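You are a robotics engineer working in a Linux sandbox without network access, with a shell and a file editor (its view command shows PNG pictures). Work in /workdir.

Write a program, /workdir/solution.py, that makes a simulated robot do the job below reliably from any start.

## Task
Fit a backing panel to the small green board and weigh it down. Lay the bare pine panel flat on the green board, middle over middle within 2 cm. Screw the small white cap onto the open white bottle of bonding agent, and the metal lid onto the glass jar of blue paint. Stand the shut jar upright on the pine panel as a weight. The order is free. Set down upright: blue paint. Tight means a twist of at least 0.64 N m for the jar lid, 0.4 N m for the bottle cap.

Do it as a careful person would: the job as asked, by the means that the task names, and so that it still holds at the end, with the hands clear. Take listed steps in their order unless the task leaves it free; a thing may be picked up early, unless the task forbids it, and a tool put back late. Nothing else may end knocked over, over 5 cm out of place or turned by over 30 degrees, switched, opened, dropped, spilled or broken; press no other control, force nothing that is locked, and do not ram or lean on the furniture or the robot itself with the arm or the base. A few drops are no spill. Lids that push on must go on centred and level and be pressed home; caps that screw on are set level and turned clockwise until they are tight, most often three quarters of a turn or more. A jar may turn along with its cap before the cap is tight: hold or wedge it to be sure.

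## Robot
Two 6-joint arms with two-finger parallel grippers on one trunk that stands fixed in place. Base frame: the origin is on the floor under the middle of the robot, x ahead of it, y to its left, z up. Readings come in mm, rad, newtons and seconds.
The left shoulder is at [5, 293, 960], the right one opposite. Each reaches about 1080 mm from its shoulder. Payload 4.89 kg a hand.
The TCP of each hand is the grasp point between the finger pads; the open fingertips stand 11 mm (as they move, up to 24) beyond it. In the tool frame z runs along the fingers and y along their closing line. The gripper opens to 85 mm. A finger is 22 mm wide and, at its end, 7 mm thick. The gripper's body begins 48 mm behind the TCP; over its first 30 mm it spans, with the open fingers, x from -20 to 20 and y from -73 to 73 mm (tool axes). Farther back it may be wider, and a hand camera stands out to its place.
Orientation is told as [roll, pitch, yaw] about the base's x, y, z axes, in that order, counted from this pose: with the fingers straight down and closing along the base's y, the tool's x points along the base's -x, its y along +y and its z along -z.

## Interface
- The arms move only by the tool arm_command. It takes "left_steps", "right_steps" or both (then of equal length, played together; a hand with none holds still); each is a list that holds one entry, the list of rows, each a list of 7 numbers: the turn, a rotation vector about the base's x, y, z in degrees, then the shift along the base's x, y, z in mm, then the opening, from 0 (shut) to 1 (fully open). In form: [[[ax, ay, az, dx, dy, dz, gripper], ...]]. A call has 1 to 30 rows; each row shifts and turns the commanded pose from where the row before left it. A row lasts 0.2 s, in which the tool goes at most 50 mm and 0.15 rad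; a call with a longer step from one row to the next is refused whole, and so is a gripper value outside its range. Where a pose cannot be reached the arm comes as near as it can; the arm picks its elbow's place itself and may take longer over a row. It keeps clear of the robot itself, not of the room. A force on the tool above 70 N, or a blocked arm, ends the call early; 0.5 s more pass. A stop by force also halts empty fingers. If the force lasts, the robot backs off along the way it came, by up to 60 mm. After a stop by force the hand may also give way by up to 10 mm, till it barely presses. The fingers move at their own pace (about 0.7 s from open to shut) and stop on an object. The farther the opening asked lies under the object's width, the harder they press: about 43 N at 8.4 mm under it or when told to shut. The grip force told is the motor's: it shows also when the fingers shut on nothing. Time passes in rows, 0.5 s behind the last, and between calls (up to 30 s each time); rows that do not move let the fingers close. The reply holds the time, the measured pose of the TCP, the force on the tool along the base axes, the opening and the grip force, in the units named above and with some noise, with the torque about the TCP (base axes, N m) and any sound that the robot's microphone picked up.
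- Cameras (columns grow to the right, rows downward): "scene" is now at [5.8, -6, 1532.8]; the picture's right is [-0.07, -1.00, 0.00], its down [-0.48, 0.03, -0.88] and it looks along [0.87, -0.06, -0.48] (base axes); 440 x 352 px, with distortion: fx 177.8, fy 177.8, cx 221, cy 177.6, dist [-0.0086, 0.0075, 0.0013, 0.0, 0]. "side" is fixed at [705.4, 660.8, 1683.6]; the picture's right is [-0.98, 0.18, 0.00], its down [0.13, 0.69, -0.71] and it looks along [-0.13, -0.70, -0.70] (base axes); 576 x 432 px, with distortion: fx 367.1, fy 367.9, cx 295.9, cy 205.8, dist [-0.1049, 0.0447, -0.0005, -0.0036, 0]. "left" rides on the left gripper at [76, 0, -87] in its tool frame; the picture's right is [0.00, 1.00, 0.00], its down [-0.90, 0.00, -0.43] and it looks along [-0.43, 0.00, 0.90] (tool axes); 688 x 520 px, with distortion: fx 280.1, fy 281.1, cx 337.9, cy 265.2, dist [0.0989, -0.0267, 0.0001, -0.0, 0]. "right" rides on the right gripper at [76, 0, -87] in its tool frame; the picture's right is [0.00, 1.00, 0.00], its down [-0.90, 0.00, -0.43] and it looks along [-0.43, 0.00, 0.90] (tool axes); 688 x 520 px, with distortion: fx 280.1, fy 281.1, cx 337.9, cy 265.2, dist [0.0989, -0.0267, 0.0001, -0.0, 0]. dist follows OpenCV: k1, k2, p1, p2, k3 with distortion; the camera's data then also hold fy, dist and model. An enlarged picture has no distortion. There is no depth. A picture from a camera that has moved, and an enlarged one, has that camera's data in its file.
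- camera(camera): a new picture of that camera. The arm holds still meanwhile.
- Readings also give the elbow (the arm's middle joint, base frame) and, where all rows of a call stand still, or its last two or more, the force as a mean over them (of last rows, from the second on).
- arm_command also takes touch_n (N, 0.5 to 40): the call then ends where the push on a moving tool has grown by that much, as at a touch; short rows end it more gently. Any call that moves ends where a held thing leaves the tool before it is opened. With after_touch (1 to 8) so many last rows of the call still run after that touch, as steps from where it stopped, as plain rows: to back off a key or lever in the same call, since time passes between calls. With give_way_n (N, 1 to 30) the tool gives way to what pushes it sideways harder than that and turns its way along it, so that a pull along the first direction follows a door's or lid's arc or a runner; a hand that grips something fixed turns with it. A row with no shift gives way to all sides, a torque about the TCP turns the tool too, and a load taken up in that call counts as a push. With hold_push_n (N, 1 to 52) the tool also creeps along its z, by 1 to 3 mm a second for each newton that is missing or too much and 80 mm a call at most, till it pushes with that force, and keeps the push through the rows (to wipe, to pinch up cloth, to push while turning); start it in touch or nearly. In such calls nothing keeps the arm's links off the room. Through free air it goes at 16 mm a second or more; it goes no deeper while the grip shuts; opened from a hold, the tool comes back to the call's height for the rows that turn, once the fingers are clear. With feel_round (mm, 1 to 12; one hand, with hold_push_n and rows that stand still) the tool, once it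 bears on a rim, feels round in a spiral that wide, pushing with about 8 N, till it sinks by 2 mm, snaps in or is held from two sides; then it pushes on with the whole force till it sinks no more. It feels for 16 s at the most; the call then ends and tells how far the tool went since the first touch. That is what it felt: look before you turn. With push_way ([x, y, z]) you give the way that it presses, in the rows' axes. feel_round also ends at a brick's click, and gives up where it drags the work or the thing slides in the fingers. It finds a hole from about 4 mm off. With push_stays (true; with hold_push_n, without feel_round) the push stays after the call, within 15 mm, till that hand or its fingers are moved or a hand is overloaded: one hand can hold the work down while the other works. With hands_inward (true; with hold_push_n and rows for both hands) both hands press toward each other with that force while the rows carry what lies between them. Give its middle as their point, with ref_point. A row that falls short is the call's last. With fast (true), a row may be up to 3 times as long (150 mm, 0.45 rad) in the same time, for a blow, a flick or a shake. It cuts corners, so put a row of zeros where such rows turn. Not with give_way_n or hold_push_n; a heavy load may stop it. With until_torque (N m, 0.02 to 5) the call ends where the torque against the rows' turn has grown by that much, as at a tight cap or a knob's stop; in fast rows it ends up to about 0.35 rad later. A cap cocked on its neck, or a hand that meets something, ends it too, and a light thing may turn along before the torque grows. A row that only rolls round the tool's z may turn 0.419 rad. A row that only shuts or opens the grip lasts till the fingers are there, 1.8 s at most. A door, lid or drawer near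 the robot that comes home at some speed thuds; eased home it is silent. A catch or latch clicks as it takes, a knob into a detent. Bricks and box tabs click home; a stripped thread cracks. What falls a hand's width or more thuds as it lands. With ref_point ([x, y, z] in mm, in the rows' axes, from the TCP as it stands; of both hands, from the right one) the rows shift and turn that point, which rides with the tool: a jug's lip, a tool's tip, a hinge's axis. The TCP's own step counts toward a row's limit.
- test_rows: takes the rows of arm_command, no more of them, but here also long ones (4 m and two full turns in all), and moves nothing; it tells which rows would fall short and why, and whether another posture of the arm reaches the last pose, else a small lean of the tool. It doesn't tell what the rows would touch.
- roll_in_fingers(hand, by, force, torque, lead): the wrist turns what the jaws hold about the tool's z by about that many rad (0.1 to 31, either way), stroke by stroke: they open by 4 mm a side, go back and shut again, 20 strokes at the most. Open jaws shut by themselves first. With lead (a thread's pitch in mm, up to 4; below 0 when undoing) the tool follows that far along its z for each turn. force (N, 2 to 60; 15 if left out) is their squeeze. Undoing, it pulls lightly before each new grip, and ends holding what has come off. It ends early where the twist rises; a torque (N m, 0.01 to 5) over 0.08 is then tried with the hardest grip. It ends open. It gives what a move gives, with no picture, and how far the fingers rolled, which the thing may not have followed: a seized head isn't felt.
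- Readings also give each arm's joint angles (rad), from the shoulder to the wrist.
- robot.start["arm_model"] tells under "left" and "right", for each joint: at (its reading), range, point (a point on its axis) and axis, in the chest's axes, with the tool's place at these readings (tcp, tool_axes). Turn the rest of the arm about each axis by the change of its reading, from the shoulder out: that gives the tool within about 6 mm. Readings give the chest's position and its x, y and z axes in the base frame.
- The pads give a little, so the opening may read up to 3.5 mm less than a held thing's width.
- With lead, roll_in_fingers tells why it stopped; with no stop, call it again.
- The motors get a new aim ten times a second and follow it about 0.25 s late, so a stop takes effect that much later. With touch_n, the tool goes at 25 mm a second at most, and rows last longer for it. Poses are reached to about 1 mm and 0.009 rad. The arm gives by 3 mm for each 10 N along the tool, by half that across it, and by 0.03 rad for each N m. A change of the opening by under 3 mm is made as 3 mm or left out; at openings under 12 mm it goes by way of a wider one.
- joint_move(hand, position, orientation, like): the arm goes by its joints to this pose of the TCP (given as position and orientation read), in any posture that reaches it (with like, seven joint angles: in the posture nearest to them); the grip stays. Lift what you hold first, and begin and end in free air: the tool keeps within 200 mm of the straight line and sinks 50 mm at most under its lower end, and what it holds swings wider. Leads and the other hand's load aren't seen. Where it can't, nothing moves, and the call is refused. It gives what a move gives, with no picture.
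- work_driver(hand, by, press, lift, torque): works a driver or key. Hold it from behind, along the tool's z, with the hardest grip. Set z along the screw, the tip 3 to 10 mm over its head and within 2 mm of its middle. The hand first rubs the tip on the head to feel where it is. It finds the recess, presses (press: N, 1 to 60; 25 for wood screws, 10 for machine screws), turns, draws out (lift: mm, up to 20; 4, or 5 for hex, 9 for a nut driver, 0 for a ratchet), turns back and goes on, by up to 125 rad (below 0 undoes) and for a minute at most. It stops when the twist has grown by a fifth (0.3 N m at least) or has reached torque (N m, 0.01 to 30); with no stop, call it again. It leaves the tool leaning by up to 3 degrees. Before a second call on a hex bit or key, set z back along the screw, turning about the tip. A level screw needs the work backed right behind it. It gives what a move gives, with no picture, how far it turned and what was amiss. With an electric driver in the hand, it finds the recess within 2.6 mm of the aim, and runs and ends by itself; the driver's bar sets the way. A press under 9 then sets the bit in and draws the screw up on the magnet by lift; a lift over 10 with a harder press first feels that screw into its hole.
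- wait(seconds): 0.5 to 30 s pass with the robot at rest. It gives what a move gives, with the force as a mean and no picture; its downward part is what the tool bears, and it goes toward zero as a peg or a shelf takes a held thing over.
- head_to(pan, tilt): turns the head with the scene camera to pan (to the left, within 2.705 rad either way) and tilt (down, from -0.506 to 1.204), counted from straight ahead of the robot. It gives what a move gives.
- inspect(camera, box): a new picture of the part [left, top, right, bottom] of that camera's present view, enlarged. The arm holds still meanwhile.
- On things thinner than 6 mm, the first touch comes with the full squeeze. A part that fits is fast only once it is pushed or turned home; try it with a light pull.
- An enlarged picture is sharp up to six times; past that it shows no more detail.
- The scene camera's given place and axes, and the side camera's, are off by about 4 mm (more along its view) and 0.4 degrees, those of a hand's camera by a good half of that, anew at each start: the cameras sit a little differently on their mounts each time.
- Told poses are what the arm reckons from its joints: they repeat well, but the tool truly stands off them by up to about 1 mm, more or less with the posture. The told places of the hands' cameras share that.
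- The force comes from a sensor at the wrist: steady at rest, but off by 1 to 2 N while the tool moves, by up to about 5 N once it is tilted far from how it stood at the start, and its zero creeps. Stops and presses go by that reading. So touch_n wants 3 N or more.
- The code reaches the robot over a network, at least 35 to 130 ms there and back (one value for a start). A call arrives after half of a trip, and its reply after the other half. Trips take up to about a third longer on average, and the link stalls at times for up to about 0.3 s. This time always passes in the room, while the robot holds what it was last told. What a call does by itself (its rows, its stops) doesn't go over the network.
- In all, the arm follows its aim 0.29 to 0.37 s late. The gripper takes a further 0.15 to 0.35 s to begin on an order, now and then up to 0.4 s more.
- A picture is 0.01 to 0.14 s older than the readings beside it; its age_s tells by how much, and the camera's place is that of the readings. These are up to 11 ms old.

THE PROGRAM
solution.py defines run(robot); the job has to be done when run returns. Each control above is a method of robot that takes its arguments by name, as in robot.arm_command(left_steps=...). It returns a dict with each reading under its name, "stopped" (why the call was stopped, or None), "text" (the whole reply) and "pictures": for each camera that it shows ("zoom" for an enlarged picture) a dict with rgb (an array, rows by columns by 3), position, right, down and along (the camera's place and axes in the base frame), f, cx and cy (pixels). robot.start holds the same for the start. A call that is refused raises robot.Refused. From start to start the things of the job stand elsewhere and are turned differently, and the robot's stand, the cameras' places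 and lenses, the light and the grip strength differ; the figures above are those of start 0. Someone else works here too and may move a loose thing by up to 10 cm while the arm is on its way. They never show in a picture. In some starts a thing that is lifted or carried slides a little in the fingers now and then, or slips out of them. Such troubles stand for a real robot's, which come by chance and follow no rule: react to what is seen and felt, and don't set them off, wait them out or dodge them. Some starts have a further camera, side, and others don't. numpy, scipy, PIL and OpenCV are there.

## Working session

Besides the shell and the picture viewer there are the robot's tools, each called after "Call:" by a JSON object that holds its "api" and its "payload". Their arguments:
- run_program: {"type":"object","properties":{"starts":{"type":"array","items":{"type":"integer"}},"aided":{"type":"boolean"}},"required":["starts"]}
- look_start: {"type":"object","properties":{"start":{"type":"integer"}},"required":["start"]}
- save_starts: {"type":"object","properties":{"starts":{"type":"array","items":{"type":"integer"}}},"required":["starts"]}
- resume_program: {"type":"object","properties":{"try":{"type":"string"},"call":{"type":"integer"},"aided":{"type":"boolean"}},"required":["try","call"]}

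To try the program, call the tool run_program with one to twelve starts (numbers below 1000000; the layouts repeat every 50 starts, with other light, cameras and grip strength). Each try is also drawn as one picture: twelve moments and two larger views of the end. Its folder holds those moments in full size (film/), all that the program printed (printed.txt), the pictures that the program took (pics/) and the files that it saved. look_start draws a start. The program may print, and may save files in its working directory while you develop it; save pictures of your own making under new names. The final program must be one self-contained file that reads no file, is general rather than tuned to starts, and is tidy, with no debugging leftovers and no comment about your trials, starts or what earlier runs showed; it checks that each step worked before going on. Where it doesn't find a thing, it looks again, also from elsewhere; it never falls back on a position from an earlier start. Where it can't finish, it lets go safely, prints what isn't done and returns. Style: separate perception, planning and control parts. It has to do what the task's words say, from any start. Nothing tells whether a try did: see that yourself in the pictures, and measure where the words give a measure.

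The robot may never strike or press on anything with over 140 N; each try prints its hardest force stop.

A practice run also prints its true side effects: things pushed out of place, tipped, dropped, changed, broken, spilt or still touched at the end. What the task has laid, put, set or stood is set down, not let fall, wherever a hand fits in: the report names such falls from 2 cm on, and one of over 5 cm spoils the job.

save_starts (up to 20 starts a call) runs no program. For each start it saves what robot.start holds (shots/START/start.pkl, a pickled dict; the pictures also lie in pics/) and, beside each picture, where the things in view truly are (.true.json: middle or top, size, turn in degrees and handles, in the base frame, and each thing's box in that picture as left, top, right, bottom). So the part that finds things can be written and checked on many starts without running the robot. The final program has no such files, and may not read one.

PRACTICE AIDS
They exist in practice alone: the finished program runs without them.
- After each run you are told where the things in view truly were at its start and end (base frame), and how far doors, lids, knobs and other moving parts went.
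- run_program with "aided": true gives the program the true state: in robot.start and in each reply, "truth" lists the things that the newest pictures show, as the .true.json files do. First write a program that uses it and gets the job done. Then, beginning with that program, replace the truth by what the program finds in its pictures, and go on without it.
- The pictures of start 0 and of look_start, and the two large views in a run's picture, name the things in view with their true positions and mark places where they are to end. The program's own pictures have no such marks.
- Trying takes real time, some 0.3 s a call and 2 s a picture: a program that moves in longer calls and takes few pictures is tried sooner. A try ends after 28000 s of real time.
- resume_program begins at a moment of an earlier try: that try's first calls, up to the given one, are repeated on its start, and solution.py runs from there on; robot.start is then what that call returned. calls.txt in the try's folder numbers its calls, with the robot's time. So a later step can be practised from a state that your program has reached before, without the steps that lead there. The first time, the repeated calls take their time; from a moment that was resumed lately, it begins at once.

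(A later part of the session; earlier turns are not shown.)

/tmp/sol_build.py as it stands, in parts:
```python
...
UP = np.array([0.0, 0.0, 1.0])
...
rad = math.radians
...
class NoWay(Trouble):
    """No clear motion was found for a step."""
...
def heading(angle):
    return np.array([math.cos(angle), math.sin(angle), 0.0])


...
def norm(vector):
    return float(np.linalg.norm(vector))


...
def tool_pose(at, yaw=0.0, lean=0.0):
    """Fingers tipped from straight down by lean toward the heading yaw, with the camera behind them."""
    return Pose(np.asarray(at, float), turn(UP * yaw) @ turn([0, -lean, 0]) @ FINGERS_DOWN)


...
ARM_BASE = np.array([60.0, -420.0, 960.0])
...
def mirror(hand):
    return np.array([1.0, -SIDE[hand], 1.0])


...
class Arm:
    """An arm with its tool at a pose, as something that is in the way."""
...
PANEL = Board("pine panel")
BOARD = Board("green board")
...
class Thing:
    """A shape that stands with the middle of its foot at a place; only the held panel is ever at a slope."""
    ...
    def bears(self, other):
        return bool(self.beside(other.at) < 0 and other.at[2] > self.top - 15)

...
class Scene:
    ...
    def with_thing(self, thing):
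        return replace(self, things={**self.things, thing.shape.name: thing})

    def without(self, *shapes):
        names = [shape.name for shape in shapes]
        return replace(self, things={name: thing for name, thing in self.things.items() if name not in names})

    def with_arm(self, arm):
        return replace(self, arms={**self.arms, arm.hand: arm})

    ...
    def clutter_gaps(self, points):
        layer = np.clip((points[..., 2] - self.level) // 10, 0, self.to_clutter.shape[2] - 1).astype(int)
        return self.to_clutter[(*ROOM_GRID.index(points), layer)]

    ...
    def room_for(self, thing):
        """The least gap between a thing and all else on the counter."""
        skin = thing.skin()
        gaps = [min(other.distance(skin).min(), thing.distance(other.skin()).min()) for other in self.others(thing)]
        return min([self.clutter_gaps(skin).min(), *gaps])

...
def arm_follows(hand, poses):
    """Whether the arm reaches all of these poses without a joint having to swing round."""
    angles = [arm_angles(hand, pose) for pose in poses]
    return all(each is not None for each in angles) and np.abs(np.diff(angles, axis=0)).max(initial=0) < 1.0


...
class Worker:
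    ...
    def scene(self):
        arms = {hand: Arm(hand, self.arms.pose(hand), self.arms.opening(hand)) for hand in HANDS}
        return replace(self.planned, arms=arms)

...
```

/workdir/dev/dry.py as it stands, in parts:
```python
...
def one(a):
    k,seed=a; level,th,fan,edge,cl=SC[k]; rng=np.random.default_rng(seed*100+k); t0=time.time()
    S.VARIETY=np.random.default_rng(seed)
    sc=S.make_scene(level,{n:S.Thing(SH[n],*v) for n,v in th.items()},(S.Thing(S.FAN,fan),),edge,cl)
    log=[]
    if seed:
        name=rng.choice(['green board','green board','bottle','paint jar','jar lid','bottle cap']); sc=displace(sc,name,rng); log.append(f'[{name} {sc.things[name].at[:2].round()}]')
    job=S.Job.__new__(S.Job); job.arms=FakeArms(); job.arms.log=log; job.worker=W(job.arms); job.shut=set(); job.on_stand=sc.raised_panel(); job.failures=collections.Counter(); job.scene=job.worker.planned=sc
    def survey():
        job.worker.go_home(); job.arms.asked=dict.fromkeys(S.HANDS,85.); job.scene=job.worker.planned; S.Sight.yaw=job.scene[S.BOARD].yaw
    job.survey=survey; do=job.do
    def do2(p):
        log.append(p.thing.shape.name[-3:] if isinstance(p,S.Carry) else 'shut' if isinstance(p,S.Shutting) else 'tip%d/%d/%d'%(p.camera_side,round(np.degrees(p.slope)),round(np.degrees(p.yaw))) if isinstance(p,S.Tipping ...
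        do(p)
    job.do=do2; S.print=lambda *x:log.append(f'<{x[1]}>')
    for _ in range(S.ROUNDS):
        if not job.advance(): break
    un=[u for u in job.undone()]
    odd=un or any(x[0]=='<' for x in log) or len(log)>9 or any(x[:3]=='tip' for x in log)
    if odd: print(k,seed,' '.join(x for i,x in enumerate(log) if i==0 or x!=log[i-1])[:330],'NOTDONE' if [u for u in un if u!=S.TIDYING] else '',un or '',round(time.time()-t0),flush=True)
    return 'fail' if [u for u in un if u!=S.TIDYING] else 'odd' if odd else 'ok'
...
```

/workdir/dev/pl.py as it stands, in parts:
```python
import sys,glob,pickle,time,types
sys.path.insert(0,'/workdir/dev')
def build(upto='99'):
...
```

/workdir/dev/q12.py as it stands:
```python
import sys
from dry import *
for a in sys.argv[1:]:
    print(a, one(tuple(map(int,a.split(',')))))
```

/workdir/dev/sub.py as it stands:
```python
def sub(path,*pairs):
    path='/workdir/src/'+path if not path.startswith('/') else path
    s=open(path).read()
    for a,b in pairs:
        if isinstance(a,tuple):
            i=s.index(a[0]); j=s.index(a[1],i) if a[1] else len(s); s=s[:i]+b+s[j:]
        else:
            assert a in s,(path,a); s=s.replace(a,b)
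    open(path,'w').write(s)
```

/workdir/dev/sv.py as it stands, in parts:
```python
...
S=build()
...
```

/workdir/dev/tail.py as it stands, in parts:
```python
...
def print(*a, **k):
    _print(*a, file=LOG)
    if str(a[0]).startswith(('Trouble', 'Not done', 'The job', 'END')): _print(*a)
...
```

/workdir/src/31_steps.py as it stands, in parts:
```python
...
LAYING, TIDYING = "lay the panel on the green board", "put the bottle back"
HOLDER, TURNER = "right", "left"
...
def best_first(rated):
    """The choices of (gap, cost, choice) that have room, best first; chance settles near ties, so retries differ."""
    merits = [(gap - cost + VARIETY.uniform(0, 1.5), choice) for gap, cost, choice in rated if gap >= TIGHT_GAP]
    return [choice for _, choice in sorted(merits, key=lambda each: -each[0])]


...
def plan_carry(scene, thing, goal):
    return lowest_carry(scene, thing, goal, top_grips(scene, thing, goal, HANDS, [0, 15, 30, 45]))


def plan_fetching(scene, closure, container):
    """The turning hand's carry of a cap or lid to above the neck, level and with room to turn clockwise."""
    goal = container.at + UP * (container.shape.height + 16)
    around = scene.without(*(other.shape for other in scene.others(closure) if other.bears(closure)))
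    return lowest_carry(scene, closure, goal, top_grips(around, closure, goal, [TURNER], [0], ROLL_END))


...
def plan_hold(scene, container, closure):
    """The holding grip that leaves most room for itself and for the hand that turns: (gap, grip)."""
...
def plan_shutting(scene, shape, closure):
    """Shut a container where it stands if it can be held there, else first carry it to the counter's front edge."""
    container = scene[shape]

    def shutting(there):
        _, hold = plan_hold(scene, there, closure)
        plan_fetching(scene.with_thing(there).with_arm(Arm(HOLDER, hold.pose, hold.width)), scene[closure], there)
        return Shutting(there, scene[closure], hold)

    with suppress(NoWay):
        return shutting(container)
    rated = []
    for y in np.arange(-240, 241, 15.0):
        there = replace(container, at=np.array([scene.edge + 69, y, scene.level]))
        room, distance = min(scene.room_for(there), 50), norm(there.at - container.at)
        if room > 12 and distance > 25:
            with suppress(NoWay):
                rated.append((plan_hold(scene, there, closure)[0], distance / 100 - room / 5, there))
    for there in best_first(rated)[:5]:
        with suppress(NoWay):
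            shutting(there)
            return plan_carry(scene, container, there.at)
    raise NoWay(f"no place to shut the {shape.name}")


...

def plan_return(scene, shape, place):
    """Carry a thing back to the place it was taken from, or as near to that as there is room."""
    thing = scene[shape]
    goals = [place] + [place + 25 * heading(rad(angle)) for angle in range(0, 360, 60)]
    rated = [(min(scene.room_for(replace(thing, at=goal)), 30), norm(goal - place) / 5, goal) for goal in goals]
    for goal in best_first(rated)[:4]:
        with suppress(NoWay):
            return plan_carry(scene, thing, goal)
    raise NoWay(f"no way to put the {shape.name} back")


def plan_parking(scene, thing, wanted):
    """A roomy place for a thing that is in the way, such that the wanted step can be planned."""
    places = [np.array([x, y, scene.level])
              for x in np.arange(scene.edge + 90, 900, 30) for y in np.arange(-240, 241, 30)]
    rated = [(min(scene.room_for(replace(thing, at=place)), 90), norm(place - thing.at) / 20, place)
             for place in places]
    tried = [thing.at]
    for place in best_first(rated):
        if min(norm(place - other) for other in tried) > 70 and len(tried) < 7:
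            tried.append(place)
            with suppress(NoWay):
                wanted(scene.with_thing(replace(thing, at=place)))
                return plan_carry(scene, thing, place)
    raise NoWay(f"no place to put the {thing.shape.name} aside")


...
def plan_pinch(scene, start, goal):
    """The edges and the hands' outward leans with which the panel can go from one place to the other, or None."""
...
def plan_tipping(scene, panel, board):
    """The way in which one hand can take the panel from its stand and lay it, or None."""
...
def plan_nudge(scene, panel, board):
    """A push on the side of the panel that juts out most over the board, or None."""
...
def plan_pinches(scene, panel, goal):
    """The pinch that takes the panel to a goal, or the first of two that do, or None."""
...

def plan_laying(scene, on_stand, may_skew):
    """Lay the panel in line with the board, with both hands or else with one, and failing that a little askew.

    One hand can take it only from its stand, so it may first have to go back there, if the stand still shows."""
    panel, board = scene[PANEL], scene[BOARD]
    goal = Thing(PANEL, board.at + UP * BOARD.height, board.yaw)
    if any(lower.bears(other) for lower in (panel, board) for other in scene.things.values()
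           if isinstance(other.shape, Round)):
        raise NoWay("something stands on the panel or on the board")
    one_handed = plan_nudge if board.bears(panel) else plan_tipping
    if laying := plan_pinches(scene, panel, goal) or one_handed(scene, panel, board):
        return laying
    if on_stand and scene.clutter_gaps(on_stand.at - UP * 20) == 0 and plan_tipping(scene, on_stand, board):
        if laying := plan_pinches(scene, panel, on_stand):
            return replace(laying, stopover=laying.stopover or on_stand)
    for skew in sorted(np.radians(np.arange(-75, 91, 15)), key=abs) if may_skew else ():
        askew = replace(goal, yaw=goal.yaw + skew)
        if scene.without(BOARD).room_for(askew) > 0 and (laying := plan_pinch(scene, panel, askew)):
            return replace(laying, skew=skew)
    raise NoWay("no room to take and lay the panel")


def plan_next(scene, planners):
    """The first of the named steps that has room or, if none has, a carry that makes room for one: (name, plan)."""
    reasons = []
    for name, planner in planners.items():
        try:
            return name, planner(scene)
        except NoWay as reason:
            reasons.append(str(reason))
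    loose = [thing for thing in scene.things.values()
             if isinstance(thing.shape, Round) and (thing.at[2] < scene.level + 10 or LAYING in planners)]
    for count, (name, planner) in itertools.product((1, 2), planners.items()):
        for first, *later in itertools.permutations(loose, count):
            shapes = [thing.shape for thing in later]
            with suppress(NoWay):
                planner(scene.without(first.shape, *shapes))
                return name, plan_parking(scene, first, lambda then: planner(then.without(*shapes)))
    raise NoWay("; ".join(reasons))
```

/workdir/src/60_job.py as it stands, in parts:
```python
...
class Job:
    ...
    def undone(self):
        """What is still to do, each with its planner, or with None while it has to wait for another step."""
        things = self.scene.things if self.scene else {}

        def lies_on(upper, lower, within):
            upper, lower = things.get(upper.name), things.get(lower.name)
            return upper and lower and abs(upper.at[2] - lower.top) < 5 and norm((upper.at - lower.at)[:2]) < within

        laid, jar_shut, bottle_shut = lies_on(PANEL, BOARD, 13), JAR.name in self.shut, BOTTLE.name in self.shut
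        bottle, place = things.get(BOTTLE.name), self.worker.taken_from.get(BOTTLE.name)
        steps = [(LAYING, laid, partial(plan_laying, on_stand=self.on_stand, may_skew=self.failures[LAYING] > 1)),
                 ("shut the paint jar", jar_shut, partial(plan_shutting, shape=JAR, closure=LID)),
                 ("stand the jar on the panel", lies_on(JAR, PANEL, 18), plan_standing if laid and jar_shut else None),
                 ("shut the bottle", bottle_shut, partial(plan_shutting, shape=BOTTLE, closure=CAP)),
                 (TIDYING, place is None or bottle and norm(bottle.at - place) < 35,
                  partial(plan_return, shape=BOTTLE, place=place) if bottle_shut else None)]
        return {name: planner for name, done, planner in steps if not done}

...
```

```bash
cd /workdir && cat > /tmp/e4.py <<'E'
import sys; sys.path.insert(0,'/workdir/dev')
from sub import sub
sub('31_steps.py',
(('def plan_laying(','def plan_next('),'''def plan_laying(scene, on_stand, failures):
    """Lay the panel in line with the board, with both hands or else with one, and failing that a little askew.

    One hand can take it only from its stand, so it may first have to go back there, if the stand still shows."""
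    panel, board = scene[PANEL], scene[BOARD]
    goal = Thing(PANEL, board.at + UP * BOARD.height, board.yaw)
    loose = [thing for thing in scene.things.values() if isinstance(thing.shape, Round)]
    if any(lower.bears(other) for lower in (panel, board) for other in loose):
        raise NoWay("something stands on the panel or on the board")
    if laying := plan_pinches(scene, panel, goal) or board.bears(panel) and plan_nudge(scene, panel, board):
        return laying
    if not failures and plan_pinches(scene.without(*(thing.shape for thing in loose)), panel, goal):
        raise NoWay("other things leave no room to take the panel between the hands")
    if laying := plan_tipping(scene, panel, board):
        return laying
    if on_stand and scene.clutter_gaps(on_stand.at - UP * 20) == 0 and plan_tipping(scene, on_stand, board):
        if laying := plan_pinches(scene, panel, on_stand):
            return replace(laying, stopover=laying.stopover or on_stand)
    for skew in sorted(np.radians(np.arange(-75, 91, 15)), key=abs) if failures > 1 else ():
        askew = replace(goal, yaw=goal.yaw + skew)
        if scene.without(BOARD).room_for(askew) > 0 and (laying := plan_pinch(scene, panel, askew)):
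            return replace(laying, skew=skew)
    raise NoWay("no room to take and lay the panel")


'''))
sub('60_job.py',('may_skew=self.failures[LAYING] > 1','failures=self.failures[LAYING]'))
E
sleep 200; tail -8 /tmp/dry7.txt | cut -c1-200; cat /tmp/bash_jobs.1000/51d1297ca7b5/rc; python /tmp/e4.py; cd dev; cat > q14.py <<'E'
from dry import *
orig=S.plan_next
def pn(scene,planners):
    try: return orig(scene,planners)
    except S.NoWay:
        pickle.dump(({n:(t.at,t.yaw) for n,t in scene.things.items()}),open('/tmp/stuck.pkl','wb'))
        print({n:t.at.round() for n,t in scene.things.items()})
        c=scene[S.BOTTLE]
        for y in np.arange(-240,241,30.):
            there=replace(c,at=np.array([scene.edge+69,y,scene.level])); r=[round(scene.room_for(there))]
            try:
                g,h=S.plan_hold(scene,there,S.CAP); r.append(round(g))
                S.plan_fetching(scene.with_thing(there).with_arm(S.Arm('right',h.pose,h.width)),scene[S.CAP],there); r.append('fetch')
                S.plan_carry(scene,c,there.at); r.append('carry')
            except S.NoWay as e: r.append(str(e))
            print(y,r)
        raise SystemExit
S.plan_next=pn
one((43,2))
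E
OMP_NUM_THREADS=1 python q14.py
```

```text
38 5 [green board [709. 201.]] tip-1/39/0 jar shut jar tle shut tle   9
40 5 [green board [832. -19.]] tip-1/39/27 jar shut jar tle shut tle   9
42 5 [bottle cap [743. -88.]] tip-1/39/0 jar shut jar tle shut tle   10
45 5 [bottle [ 708. -424.]] tip1/39/-21 jar shut jar tle shut tle   8
44 5 [green board [683. 244.]] tip-1/39/-5 jar shut jar tle shut tle   10
46 5 [green board [788. 533.]] tip1/39/78 jar shut jar tle shut tle   8
47 5 [green board [810. 485.]] tip1/39/19 jar shut jar tle shut tle   8
Counter({'ok': 236, 'odd': 63, 'fail': 1})
0
{'bottle': array([870., -80., 912.]), 'paint jar': array([599., 247., 950.]), 'pine panel': array([599., 247., 931.]), 'green board': array([599., 247., 912.]), 'bottle cap': array([ 692., -183.,  912.]), 'stand': array([ 669., -300.,  912.])}
-240.0 [0, 'the turning hand does not reach the container']
-210.0 [25, 'the turning hand does not reach the container']
-180.0 [38, 'the turning hand does not reach the container']
-150.0 [45, 25, 'no way to carry the bottle cap']
-120.0 [60, 25, 'no way to carry the bottle cap']
-90.0 [80, 25, 'no way to carry the bottle cap']
-60.0 [104, 25, 'no way to carry the bottle cap']
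-30.0 [129, 25, 'no way to carry the bottle cap']
0.0 [156, 25, 'no way to carry the bottle cap']
30.0 [142, 25, 'no way to carry the bottle cap']
60.0 [112, 25, 'no way to carry the bottle cap']
90.0 [82, 25, 'no way to carry the bottle cap']
120.0 [52, 25, 'no way to carry the bottle cap']
150.0 [22, 4, 'no way to carry the bottle cap']
180.0 [-7, 'no room to hold the bottle']
210.0 [-27, 'no room to hold the bottle']
240.0 [-33, 'no room to hold the bottle']
```

```bash
cd /workdir && cat > /tmp/e5.py <<'E'
import sys; sys.path.insert(0,'/workdir/dev')
from sub import sub
sub('31_steps.py',
('''    """Shut a container where it stands if it can be held there, else first carry it to the counter's front edge."""
    container = scene[shape]
''','''    """Shut a container where it stands if it can be held there, else first carry it to the counter's front edge.

    A cap or lid beyond the turning hand's reach is first brought nearer."""
    container, lying = scene[shape], scene[closure].at
    if not arm_follows(TURNER, [tool_pose(lying + UP * 90)]):
        inward = (ARM_BASE * mirror(TURNER) - lying) * [1, 1, 0]
        return plan_carry_near(scene, closure, lying + inward * 90 / norm(inward))
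'''),
(('def plan_return(','def plan_parking('),'''def plan_carry_near(scene, shape, place):
    """Carry a thing to a place, or as near to that as there is room."""
    thing = scene[shape]
    goals = [place] + [place + 25 * heading(rad(angle)) for angle in range(0, 360, 60)]
    rated = [(min(scene.room_for(replace(thing, at=goal)), 30), norm(goal - place) / 5, goal) for goal in goals]
    for goal in best_first(rated)[:4]:
        with suppress(NoWay):
            return plan_carry(scene, thing, goal)
    raise NoWay(f"no way to put the {shape.name} where it belongs")


'''))
sub('60_job.py',('partial(plan_return,','partial(plan_carry_near,'))
sub('/workdir/dev/dry.py',("any(x[:3]=='tip' for x in log)","any(x[:3] in ('tip','cap','lid') for x in log)"))
E
python /tmp/e5.py; cd dev; OMP_NUM_THREADS=1 python q12.py 43,2 28,0 17,0; (OMP_NUM_THREADS=1 python dry.py 0 9 > /tmp/dry8.txt 2>&1 &) ; sleep 5
```

```text
43 2 [bottle cap [ 692. -183.]] lay0 jar shut jar cap tle shut tle   10
43,2 odd
28,0 ok
17,0 ok
```

```bash
cd /workdir; cat /tmp/dry8.txt | tail -30; ps aux | grep dry.py | head; wc -l src/*; awk 'length>120{print FILENAME": "FNR}' src/*.py
```

```text
45 0 tip1/39/-21 jar shut jar tle shut tle   9
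46 0 tip1/39/78 jar shut jar tle shut tle   9
47 0 tip-1/39/19 jar shut jar tle shut tle   9
28 1 [jar lid [656. 144.]] jar shut tle shut tle via lay0 jar tle   14
40 1 [paint jar [ 923. -220.]] tip1/39/27 jar shut jar tle shut tle   9
45 1 [paint jar [941.  98.]] tip1/39/-21 jar shut jar tle shut tle   8
46 1 [bottle cap [594. -21.]] tip1/39/78 jar shut jar tle shut tle   8
47 1 [green board [865. 463.]] tip1/39/19 jar shut jar tle shut tle   8
28 2 [paint jar [833.  32.]] jar shut tle shut jar via lay0 jar tle   13
40 2 [bottle cap [653. -59.]] tip-1/39/27 jar shut jar tle shut tle   8
43 2 [bottle cap [ 692. -183.]] lay0 jar shut jar cap tle shut tle   10
42 2 [jar lid [616.  54.]] jar shut tle shut tle lay0 tle jar tle   16
45 2 [bottle cap [702.  -5.]] tip1/39/-21 jar shut jar tle shut tle   8
46 2 [jar lid [642.  92.]] tip1/39/78 jar shut jar tle shut tle   7
47 2 [green board [870. 504.]] tip1/39/19 jar shut jar tle shut tle   8
28 3 [green board [751. 204.]] jar shut tle shut jar via lay0 jar tle   13
40 3 [green board [813.   2.]] tip1/39/27 jar shut jar tle shut tle   9
45 3 [green board [880. 450.]] tip-1/39/-21 jar shut jar tle shut tle   8
46 3 [paint jar [979. -16.]] tip1/39/78 jar shut jar tle shut tle   8
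47 3 [jar lid [624.  74.]] tip1/39/19 jar shut jar tle shut tle   9
28 4 [green board [742. 208.]] jar shut tle shut jar via lay0 jar tle   12
40 4 [green board [802.  16.]] tip1/39/27 jar shut jar tle shut tle   9
45 4 [green board [882. 503.]] tip-1/39/-21 jar shut jar tle shut tle   7
46 4 [green board [777. 369.]] tip-1/39/258 jar shut jar tle shut tle   7
47 4 [bottle [ 805. -110.]] tip-1/39/19 jar shut jar tle shut tle   8
28 5 [green board [743. 195.]] jar shut tle shut jar via lay0 jar tle   13
40 5 [green board [832. -19.]] tip1/39/27 jar shut jar tle shut tle   9
45 5 [bottle [ 708. -424.]] tip1/39/-21 jar shut jar tle shut tle   7
46 5 [green board [788. 533.]] tip1/39/78 jar shut jar tle shut tle   8
47 5 [green board [810. 485.]] tip-1/39/19 jar shut jar tle shut tle   8
agent    13087  0.0  0.0   4320  2604 ?        S    17:23   0:00 grep dry.py
   18 src/00_head.py
  178 src/10_geometry.py
  159 src/15_things.py
  141 src/20_view.py
   83 src/21_calib.py
  207 src/22_find.py
   46 src/23_room.py
  211 src/30_scene.py
  448 src/31_steps.py
  102 src/40_arms.py
  405 src/50_hands.py
  113 src/60_job.py
 2111 total
```

```bash
cd /workdir; cat src/00_head.py src/10_geometry.py src/15_things.py src/20_view.py
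```

```text
"""Lay the pine panel on the green board, shut the bottle and the paint jar, and stand the jar on the panel.

Parts: geometry and the robot's model, perception, planning, control, and the job itself.
Lengths are in mm, angles in rad, and everything is in the base frame unless it says otherwise.
"""
import heapq
import itertools
import math
from collections import Counter
from contextlib import contextmanager, suppress
from dataclasses import dataclass, replace
from functools import cache, cached_property, partial

import cv2
import numpy as np
from scipy import ndimage, optimize
from scipy.spatial.transform import Rotation


# ======================================================================================================
# Geometry and the robot's model
# ======================================================================================================

HANDS = ("left", "right")
SIDE = {"left": 1, "right": -1}
OTHER = {"left": "right", "right": "left"}
UP = np.array([0.0, 0.0, 1.0])
FINGERS_DOWN = np.diag([-1.0, 1.0, -1.0])
OPEN = 85.0
rad = math.radians


class Trouble(Exception):
    """A step did not work; the message says what was seen or felt."""


class NoWay(Trouble):
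    """No clear motion was found for a step."""


def turn(vector):
    return Rotation.from_rotvec(vector).as_matrix()


def turn_vector(matrix):
    return Rotation.from_matrix(matrix).as_rotvec()


def heading(angle):
    return np.array([math.cos(angle), math.sin(angle), 0.0])


def wrap(angle, period=2 * math.pi):
    return (angle + period / 2) % period - period / 2


def norm(vector):
    return float(np.linalg.norm(vector))


@dataclass(frozen=True)
class Pose:
    """A place and three axes (the matrix's columns)."""
    at: np.ndarray
    axes: np.ndarray

    def __add__(self, shift):
        return Pose(self.at + shift, self.axes)

    def to_base(self, points):
        return self.at + np.asarray(points) @ self.axes.T

    def to_local(self, points):
        return (np.asarray(points) - self.at) @ self.axes

    def carrying(self, local):
        """A pose that is given in this pose's frame, in the base frame."""
        return Pose(self.to_base(local.at), self.axes @ local.axes)

    def toward(self, other, share):
        swing = turn_vector(other.axes @ self.axes.T)
        return Pose(self.at + (other.at - self.at) * share, turn(swing * share) @ self.axes)

    def gap(self, other):
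        """Distance and angle to another pose."""
        return norm(other.at - self.at), norm(turn_vector(other.axes @ self.axes.T))


def tool_pose(at, yaw=0.0, lean=0.0):
    """Fingers tipped from straight down by lean toward the heading yaw, with the camera behind them."""
    return Pose(np.asarray(at, float), turn(UP * yaw) @ turn([0, -lean, 0]) @ FINGERS_DOWN)


def finger_reach(opening):
    """How far the fingertips stand beyond the TCP at this opening."""
    return -33.0 + math.sqrt(57.5 ** 2 - (opening / 2 - 5.6) ** 2)


def hand_boxes(opening):
    """The hand as boxes (low corner, high corner) in the tool frame: fingers first, then palm and camera."""
    half, tip = opening / 2, finger_reach(opening)
    knuckle = 64 + opening / 9
    finger = [((-11, half, tip - 6), (11, half + 8, tip)),
              ((-11, half, tip - 38), (11, half + 14, tip - 6)),
              ((-19, half, tip - 55), (19, half + 33, tip - 38)),
              ((-19, half * 0.7, -68), (19, (half + 33 + knuckle) / 2, tip - 50)),
              ((-19, 10, -95), (19, knuckle, -58))]
    mirrored = [((a[0], -b[1], a[2]), (b[0], -a[1], b[2])) for a, b in finger]
    body = [((-20, -40, -100), (20, 40, -48)), ((-59, -20, -121), (-28, 20, -84)), ((63, -14, -117), (96, 14, -83))]
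    return np.array(finger + mirrored + body, float)


def box_corners(box):
    return np.array(list(itertools.product(*box.T)))


@cache
def hand_points(opening):
    """Points all over the hand, in the tool frame."""
    return np.concatenate([list(itertools.product(*(np.linspace(a, b, math.ceil((b - a) / 20) + 1) for a, b in box.T)))
                           for box in hand_boxes(opening)])


# The right arm; the left one is its mirror image.
ARM_BASE = np.array([60.0, -420.0, 960.0])
UPPER_ARM, FOREARM, WRIST_SIDE, WRIST_OUT, WRIST_TO_TCP = 425.0, 392.0, 134.0, 100.0, 242.0
JOINT_LOW = np.array([-2.967, -1.658, 0.035, -1.152, -2.967, -3.054])
JOINT_HIGH = np.array([2.967, 1.955, 2.862, 4.765, 2.967, 3.054])


def mirror(hand):
    return np.array([1.0, -SIDE[hand], 1.0])


def arm_chain(hand, angles):
    """The joints' places from the elbow to the wrist, and the tool's pose."""
    swing, shoulder, elbow, pitch, tilt, roll = angles
    out, aside = heading(swing), heading(swing + math.pi / 2)
    bend = shoulder + elbow - pitch
    link = math.cos(bend) * out - math.sin(bend) * UP
    along = math.cos(tilt) * aside - math.sin(tilt) * (math.sin(bend) * out + math.cos(bend) * UP)
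    across = math.sin(roll) * np.cross(link, along) - math.cos(roll) * link
    joints = ARM_BASE + np.cumsum([UPPER_ARM * (math.sin(shoulder) * out + math.cos(shoulder) * UP),
                                   FOREARM * (math.sin(shoulder + elbow) * out + math.cos(shoulder + elbow) * UP),
                                   WRIST_SIDE * aside, WRIST_OUT * link], 0)
    joints, along, across = joints * mirror(hand), along * mirror(hand), across * mirror(hand)
    return joints, Pose(joints[-1] + WRIST_TO_TCP * along, np.column_stack([across, np.cross(along, across), along]))


def arm_angles(hand, pose, spare=0.06):
    """Joint angles for a tool pose with the elbow up, or None where a joint would come near its end."""
    along, across = pose.axes[:, 2] * mirror(hand), pose.axes[:, 0] * mirror(hand)
    wrist = pose.at * mirror(hand) - WRIST_TO_TCP * along - ARM_BASE
    swing = math.atan2(wrist[1], wrist[0]) - math.asin(min(1.0, WRIST_SIDE / math.hypot(wrist[0], wrist[1])))
    out, aside = heading(swing), heading(swing + math.pi / 2)
    tilt = math.acos(max(-1.0, min(1.0, along @ aside)))
    bend = math.atan2(-along @ out, -along[2])
    link = math.cos(bend) * out - math.sin(bend) * UP
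    ahead, above = (wrist - WRIST_OUT * link) @ out, wrist[2] - WRIST_OUT * link[2]
    fold = (ahead ** 2 + above ** 2 - UPPER_ARM ** 2 - FOREARM ** 2) / (2 * UPPER_ARM * FOREARM)
    if abs(fold) > 0.98 or math.sin(tilt) < 0.3:
        return None
    elbow = math.acos(fold)
    shoulder = math.atan2(ahead, above) - math.atan2(FOREARM * math.sin(elbow), UPPER_ARM + FOREARM * fold)
    pitch = (shoulder + elbow - bend - JOINT_LOW[3]) % (2 * math.pi) + JOINT_LOW[3]
    angles = np.array([swing, shoulder, elbow, pitch, tilt, math.atan2(across @ np.cross(link, along), -across @ link)])
    return angles if (angles > JOINT_LOW + spare).all() and (angles < JOINT_HIGH - spare).all() else None


def arm_balls(hand, angles):
    """Middles and radii of balls that enclose the forearm and the wrist."""
    (elbow, first, second, third), tool = arm_chain(hand, angles)
    middles = [*np.linspace(elbow, first, 6), (first + second) / 2, second, third,
               *tool.to_base([[0, 0, -190], [0, 0, -150], [0, 0, -115]])]
    return np.array(middles), np.array([62.0] * 9 + [55, 42, 42])


@dataclass(frozen=True)
class Arm:
    """An arm with its tool at a pose, as something that is in the way."""
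    hand: str
    tool: Pose
    opening: float

    def distance(self, points):
        boxes = hand_boxes(self.opening)
        local = self.tool.to_local(points)[..., None, :]
        beyond = np.maximum(boxes[:, 0] - local, local - boxes[:, 1])
        gaps = (np.linalg.norm(np.maximum(beyond, 0), axis=-1) + np.minimum(beyond.max(-1), 0)).min(-1)
        angles = arm_angles(self.hand, self.tool, spare=0.0)
        if angles is None:
            return gaps
        middles, radii = arm_balls(self.hand, angles)
        return np.minimum(gaps, (np.linalg.norm(points[..., None, :] - middles, axis=-1) - radii).min(-1))


# ======================================================================================================
# The things of the job
# ======================================================================================================

@dataclass(frozen=True)
class Round:
    """A round thing. Heights count from its foot."""
    name: str
    steps: tuple    # (radius, top height) of stacked cylinders that enclose it
    rims: tuple     # (radius, height) of circles that show whole from above
    bands: tuple    # (radius, height) of circles that show on the near side only
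    flanks: tuple   # (radius, low, high) of straight walls
    pinch: tuple    # (width, lowest height) of the part by which it is carried
    yaws = (0.0,)

    @property
    def radius(self):
        return self.steps[0][0]

    @property
    def height(self):
        return self.steps[-1][1]

    def distance(self, points):
        out, up = np.hypot(points[..., 0], points[..., 1]), points[..., 2]
        return np.min([box_distance(out - radius, np.maximum(up - top, -up)) for radius, top in self.steps], 0)

    def beside(self, points):
        """Distance from the outline, as seen from above."""
        return np.hypot(points[..., 0], points[..., 1]) - self.radius

    def skin(self):
        lows = [0.0] + [top for _, top in self.steps]
        return np.concatenate([circle(radius, z, 16)[0] for (radius, top), low in zip(self.steps, lows)
                               for z in (low, top)])

    def edges(self, eye):
        """Points and tangents of the edges that an eye sees."""
        parts = [circle(radius, z, 40) for radius, z in self.rims if eye[2] > z + 30]
        far = math.hypot(eye[0], eye[1])
        for radius, z in self.bands:
            points, tangents = circle(radius, z, 40)
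            sight = eye - points
            near = (sight[:, :2] * points[:, :2]).sum(1) > 0.12 * radius * np.linalg.norm(sight, axis=1)
            parts.append((points[near], tangents[near]))
        for (radius, low, high), way in itertools.product(self.flanks, (1, -1)):
            if far > 1.3 * radius:
                foot = radius * heading(math.atan2(eye[1], eye[0]) + way * math.acos(radius / far))
                parts.append(segment(foot + UP * low, foot + UP * high, int((high - low) / 5) + 2))
        return tuple(np.concatenate(part) for part in zip(*parts))


@dataclass(frozen=True)
class Fan(Round):
    """Known by its round foot; its head hangs where the forearms pass."""

    def distance(self, points):
        return np.minimum(super().distance(points), np.linalg.norm(points - UP * 265, axis=-1) - 140)


@dataclass(frozen=True)
class Board:
    name: str
    length: float = 160.0
    width: float = 89.0
    height: float = 19.0
    yaws = tuple(np.radians(np.arange(-90, 90, 10)))

    @property
    def radius(self):
        return math.hypot(self.length, self.width) / 2

    def distance(self, points):
        return box_distance(self.beside(points), np.abs(points[..., 2] - self.height / 2) - self.height / 2)

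    def beside(self, points):
        return box_distance(np.abs(points[..., 0]) - self.length / 2, np.abs(points[..., 1]) - self.width / 2)

    def skin(self):
        top = self.edges(UP * 1e3)[0][::2]
        return np.concatenate([top, top * [1, 1, 0]])

    def edges(self, eye):
        half = np.array([self.length, self.width, self.height]) / 2
        corners = half * [[1, 1, 2], [-1, 1, 2], [-1, -1, 2], [1, -1, 2]]
        sides = list(zip(corners, np.roll(corners, 1, 0)))
        sides += [(a * [1, 1, 0], b * [1, 1, 0]) for a, b in sides if np.cross(b - a, eye - a)[2] > 30 * norm(b - a)]
        parts = [segment(a, b, int(norm(b - a) / 7)) for a, b in sides]
        return tuple(np.concatenate(part) for part in zip(*parts))


def box_distance(a, b):
    """Signed distance from a corner's inside, given how far a point lies beyond each of its two faces."""
    return np.hypot(np.maximum(a, 0), np.maximum(b, 0)) + np.minimum(np.maximum(a, b), 0)


def circle(radius, z, count):
    angles = np.arange(count) * 2 * math.pi / count
    cos, sin, flat = np.cos(angles), np.sin(angles), np.zeros(count)
    return np.column_stack([radius * cos, radius * sin, flat + z]), np.column_stack([-sin, cos, flat])


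def segment(a, b, count):
    shares = (np.arange(count)[:, None] + 0.5) / count
    return a + (b - a) * shares, np.tile((b - a) / norm(b - a), (count, 1))


PANEL = Board("pine panel")
BOARD = Board("green board")
CAP = Round("bottle cap", steps=((15, 16),), rims=((14.5, 16),), bands=((15, 0.5),), flanks=((15, 1, 14),),
            pinch=(30, 3))
LID = Round("jar lid", steps=((37, 15),), rims=((36.3, 15),), bands=((37, 0.5),), flanks=(), pinch=(74, 3))
BOTTLE = Round("bottle", steps=((29.5, 100), (24, 108), (15, 117), (12.2, 133)), rims=((10.6, 133),),
               bands=((29.5, 20), (29.5, 26), (29.5, 76), (29.5, 82)), flanks=((29.5, 5, 92), (12.2, 119, 132)),
               pinch=(24.4, 119))
JAR = Round("paint jar", steps=((41, 74), (38, 88), (34.3, 103)), rims=((38.5, 67), (37.3, 86.5)), bands=((38.5, 4),),
            flanks=((38.5, 6, 65),), pinch=(68.6, 87))
SHUT_BOTTLE = replace(BOTTLE, steps=BOTTLE.steps[:3] + ((15, 138),), rims=((14.5, 138),), flanks=BOTTLE.flanks[:1],
                      pinch=(57, 78))
SHUT_JAR = replace(JAR, steps=JAR.steps[:2] + ((37, 106.5),), rims=((36.3, 106.5),), pinch=(74, 82))
FAN = Fan("fan", steps=((105, 25),), rims=((105, 10),), bands=(), flanks=(), pinch=())
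SHUT = {BOTTLE.name: SHUT_BOTTLE, JAR.name: SHUT_JAR}
CLOSURE = {BOTTLE.name: CAP, JAR.name: LID}


@dataclass(frozen=True)
class Thing:
    """A shape that stands with the middle of its foot at a place; only the held panel is ever at a slope."""
    shape: object
    at: np.ndarray
    yaw: float = 0.0
    slope: float = 0.0

    @cached_property
    def pose(self):
        return Pose(self.at, turn(UP * self.yaw) @ turn([0, self.slope, 0]))

    def distance(self, points):
        return self.shape.distance(self.pose.to_local(points))

    @property
    def top(self):
        return self.at[2] + self.shape.height

    def beside(self, points):
        return self.shape.beside(self.pose.to_local(points))

    def bears(self, other):
        return bool(self.beside(other.at) < 0 and other.at[2] > self.top - 15)

    def skin(self):
        return self.pose.to_base(self.shape.skin())

    def edges(self, eye):
        pose = self.pose
        points, tangents = self.shape.edges(pose.to_local(eye))
        return pose.to_base(points), tangents @ pose.axes.T


# ======================================================================================================
# Perception: pictures and their geometry
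# ======================================================================================================

TOOL_FROM_CAMERA = Pose(np.array([0.0, 30.7, 111.5]), np.array([[0, 1, 0], [-0.903, 0, -0.43], [-0.43, 0, 0.903]]))


class Lens:
    """What is measured about one hand's camera: the error of its mount (shift, turn) and its tint on grey."""

    def __init__(self):
        self.error = np.zeros(6)
        self.tint = np.zeros(2)


def peak_offset(before, peak, after):
    """Where a parabola through three evenly spaced values peaks, in steps from the middle one."""
    return np.clip(0.5 * (after - before) / np.maximum(2 * peak - before - after, 1e-9), -1, 1)


def blur(image, sigma):
    return cv2.GaussianBlur(image, (0, 0), sigma)


def ramp(value, zero, one):
    return np.clip((value - zero) / (one - zero), 0, 1)


class View:
    """One picture of a hand's camera."""

    def __init__(self, picture, opening, lens):
        self.rgb = np.asarray(picture["rgb"], np.float32)
        self.opening, self.lens = opening, lens
        axes = np.column_stack([picture["right"], picture["down"], picture["along"]])
        self.told = Pose(np.asarray(picture["position"], float), turn(turn_vector(axes)))
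        self.tool = self.told.carrying(TOOL_FROM_CAMERA)
        self.focal = np.array([picture["f"], picture.get("fy", picture["f"])])
        self.centre = np.array([picture["cx"], picture["cy"]])
        self.dist = np.asarray(picture.get("dist", np.zeros(5)), float)
        self.clear = np.ones(self.rgb.shape[:2], np.float32)
        for box in hand_boxes(opening)[:11]:
            corners = np.maximum(box_corners(box + [[-2], [2]]), [-np.inf, -np.inf, -75])
            outline = cv2.convexHull(self.project(self.tool.to_base(corners)).astype(np.int32))
            cv2.fillConvexPoly(self.clear, outline, 0.0)

    @property
    def camera(self):
        return self.told.carrying(Pose(self.lens.error[:3], turn(self.lens.error[3:])))

    def project(self, points):
        local = self.camera.to_local(points)
        flat = np.clip(local[..., :2] / np.maximum(local[..., 2:], 1e-3), -1.4, 1.4)
        x, y = flat[..., 0], flat[..., 1]
        k1, k2, p1, p2, k3 = self.dist
        r2 = x * x + y * y
        gain = 1 + r2 * (k1 + r2 * (k2 + r2 * k3))
        bent = np.stack([x * gain + 2 * p1 * x * y + p2 * (r2 + 2 * x * x),
                         y * gain + p1 * (r2 + 2 * y * y) + 2 * p2 * x * y], -1)
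        return bent * self.focal + self.centre

    def on_level(self, sights, level):
        """Where lines of sight, given in the camera's axes, meet a level plane."""
        camera = self.camera
        rays = sights @ camera.axes.T
        return camera.at + rays * ((level - camera.at[2]) / rays[..., 2:])

    @staticmethod
    def sample(image, pixels):
        """Values of a picture-sized array at pixels of any shape; zero outside of the picture."""
        flat = pixels.reshape(-1, 2).astype(np.float32)
        padded = np.pad(flat, ((0, 256 - len(flat) % 256), (0, 0))).reshape(-1, 256, 2)
        values = cv2.remap(image, padded, None, cv2.INTER_LINEAR)
        return values.reshape(-1, *image.shape[2:])[:len(flat)].reshape(pixels.shape[:-1] + image.shape[2:])

    def sees(self, pixels):
        return self.sample(self.clear, pixels) > 0.99

    @cached_property
    def light(self):
        return np.log(self.rgb.mean(2) + 8)

    @cached_property
    def hue(self):
        """Red and blue against green, as logarithms."""
        channels = np.log(blur(self.rgb, 1.0) + 8)
        return channels[..., ::2] - channels[..., 1:2]

    @cached_property
    def edge_ways(self):
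        """Which way the picture's edges run: cosine and sine of twice their normal's angle, faded where weak."""
        colours = np.log(blur(self.rgb, 0.7) + 8)
        dx, dy = (cv2.Sobel(colours, -1, *order, scale=0.125) for order in ((1, 0), (0, 1)))
        xx, yy, xy = (blur((a * b).mean(2), 1.0) for a, b in ((dx, dx), (dy, dy), (dx, dy)))
        return np.dstack([xx - yy, 2 * xy]) / (xx + yy + 0.025 ** 2)[..., None]

    def runs_along(self, pixels, normals):
        """Near 1 where the picture has an edge with this normal, near 0 on random or empty ground."""
        twice = np.stack([normals[..., 0] ** 2 - normals[..., 1] ** 2, 2 * normals[..., 0] * normals[..., 1]], -1)
        return (self.sample(self.edge_ways, pixels) * twice).sum(-1)

    def across(self, points, tangents):
        """Pixels of points on edges, and the unit directions across these edges in the picture."""
        pixels = self.project(points)
        along = self.project(points + 0.5 * tangents) - pixels
        along /= np.linalg.norm(along, axis=-1, keepdims=True) + 1e-9
        return pixels, np.stack([-along[..., 1], along[..., 0]], -1)

    def nearest_edges(self, points, tangents, reach):
        """For points on a model's edges: the strongest edge within reach (pixels), its normal and contrast."""
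        pixels, normals = self.across(points, tangents)
        steps = np.arange(-reach - 1, reach + 1.01, 0.5)
        lines = pixels[:, None] + normals[:, None] * steps[:, None]
        sideways = normals[:, None, ::-1] * [1, -1]
        profile = sum(self.sample(self.rgb, lines + k * sideways) for k in (-1, 0, 1)) / 3
        slope = np.linalg.norm(profile[:, 2:] - profile[:, :-2], axis=2)
        best = 1 + (slope * (1 - 0.5 * (steps[1:-1] / (reach + 1)) ** 2))[:, 1:-1].argmax(1)
        before, peak, after = (slope[np.arange(len(best)), best + k] for k in (-1, 0, 1))
        offset = steps[1 + best] + 0.5 * peak_offset(before, peak, after)
        contrast = peak / (profile.mean((1, 2)) + 10) * (peak >= np.maximum(before, after))
        return pixels + normals * offset[:, None], normals, contrast


class Grid:
    """Square cells over the part of the counter that the arms can reach."""
    LOW, HIGH = np.array([480.0, -760.0]), np.array([1100.0, 640.0])

    def __init__(self, cell):
        self.cell = cell
        xs, ys = (np.arange(a, b, cell) for a, b in zip(self.LOW, self.HIGH))
        self.xy = np.stack(np.meshgrid(xs, ys, indexing="ij"), -1)
        self.shape = self.xy.shape[:2]

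    def points(self, level):
        return np.dstack([self.xy, np.full(self.shape, level)])

    def index(self, xy):
        cells = np.rint((np.asarray(xy)[..., :2] - self.LOW) / self.cell).astype(int)
        return tuple(np.moveaxis(np.clip(cells, 0, np.array(self.shape) - 1), -1, 0))
```

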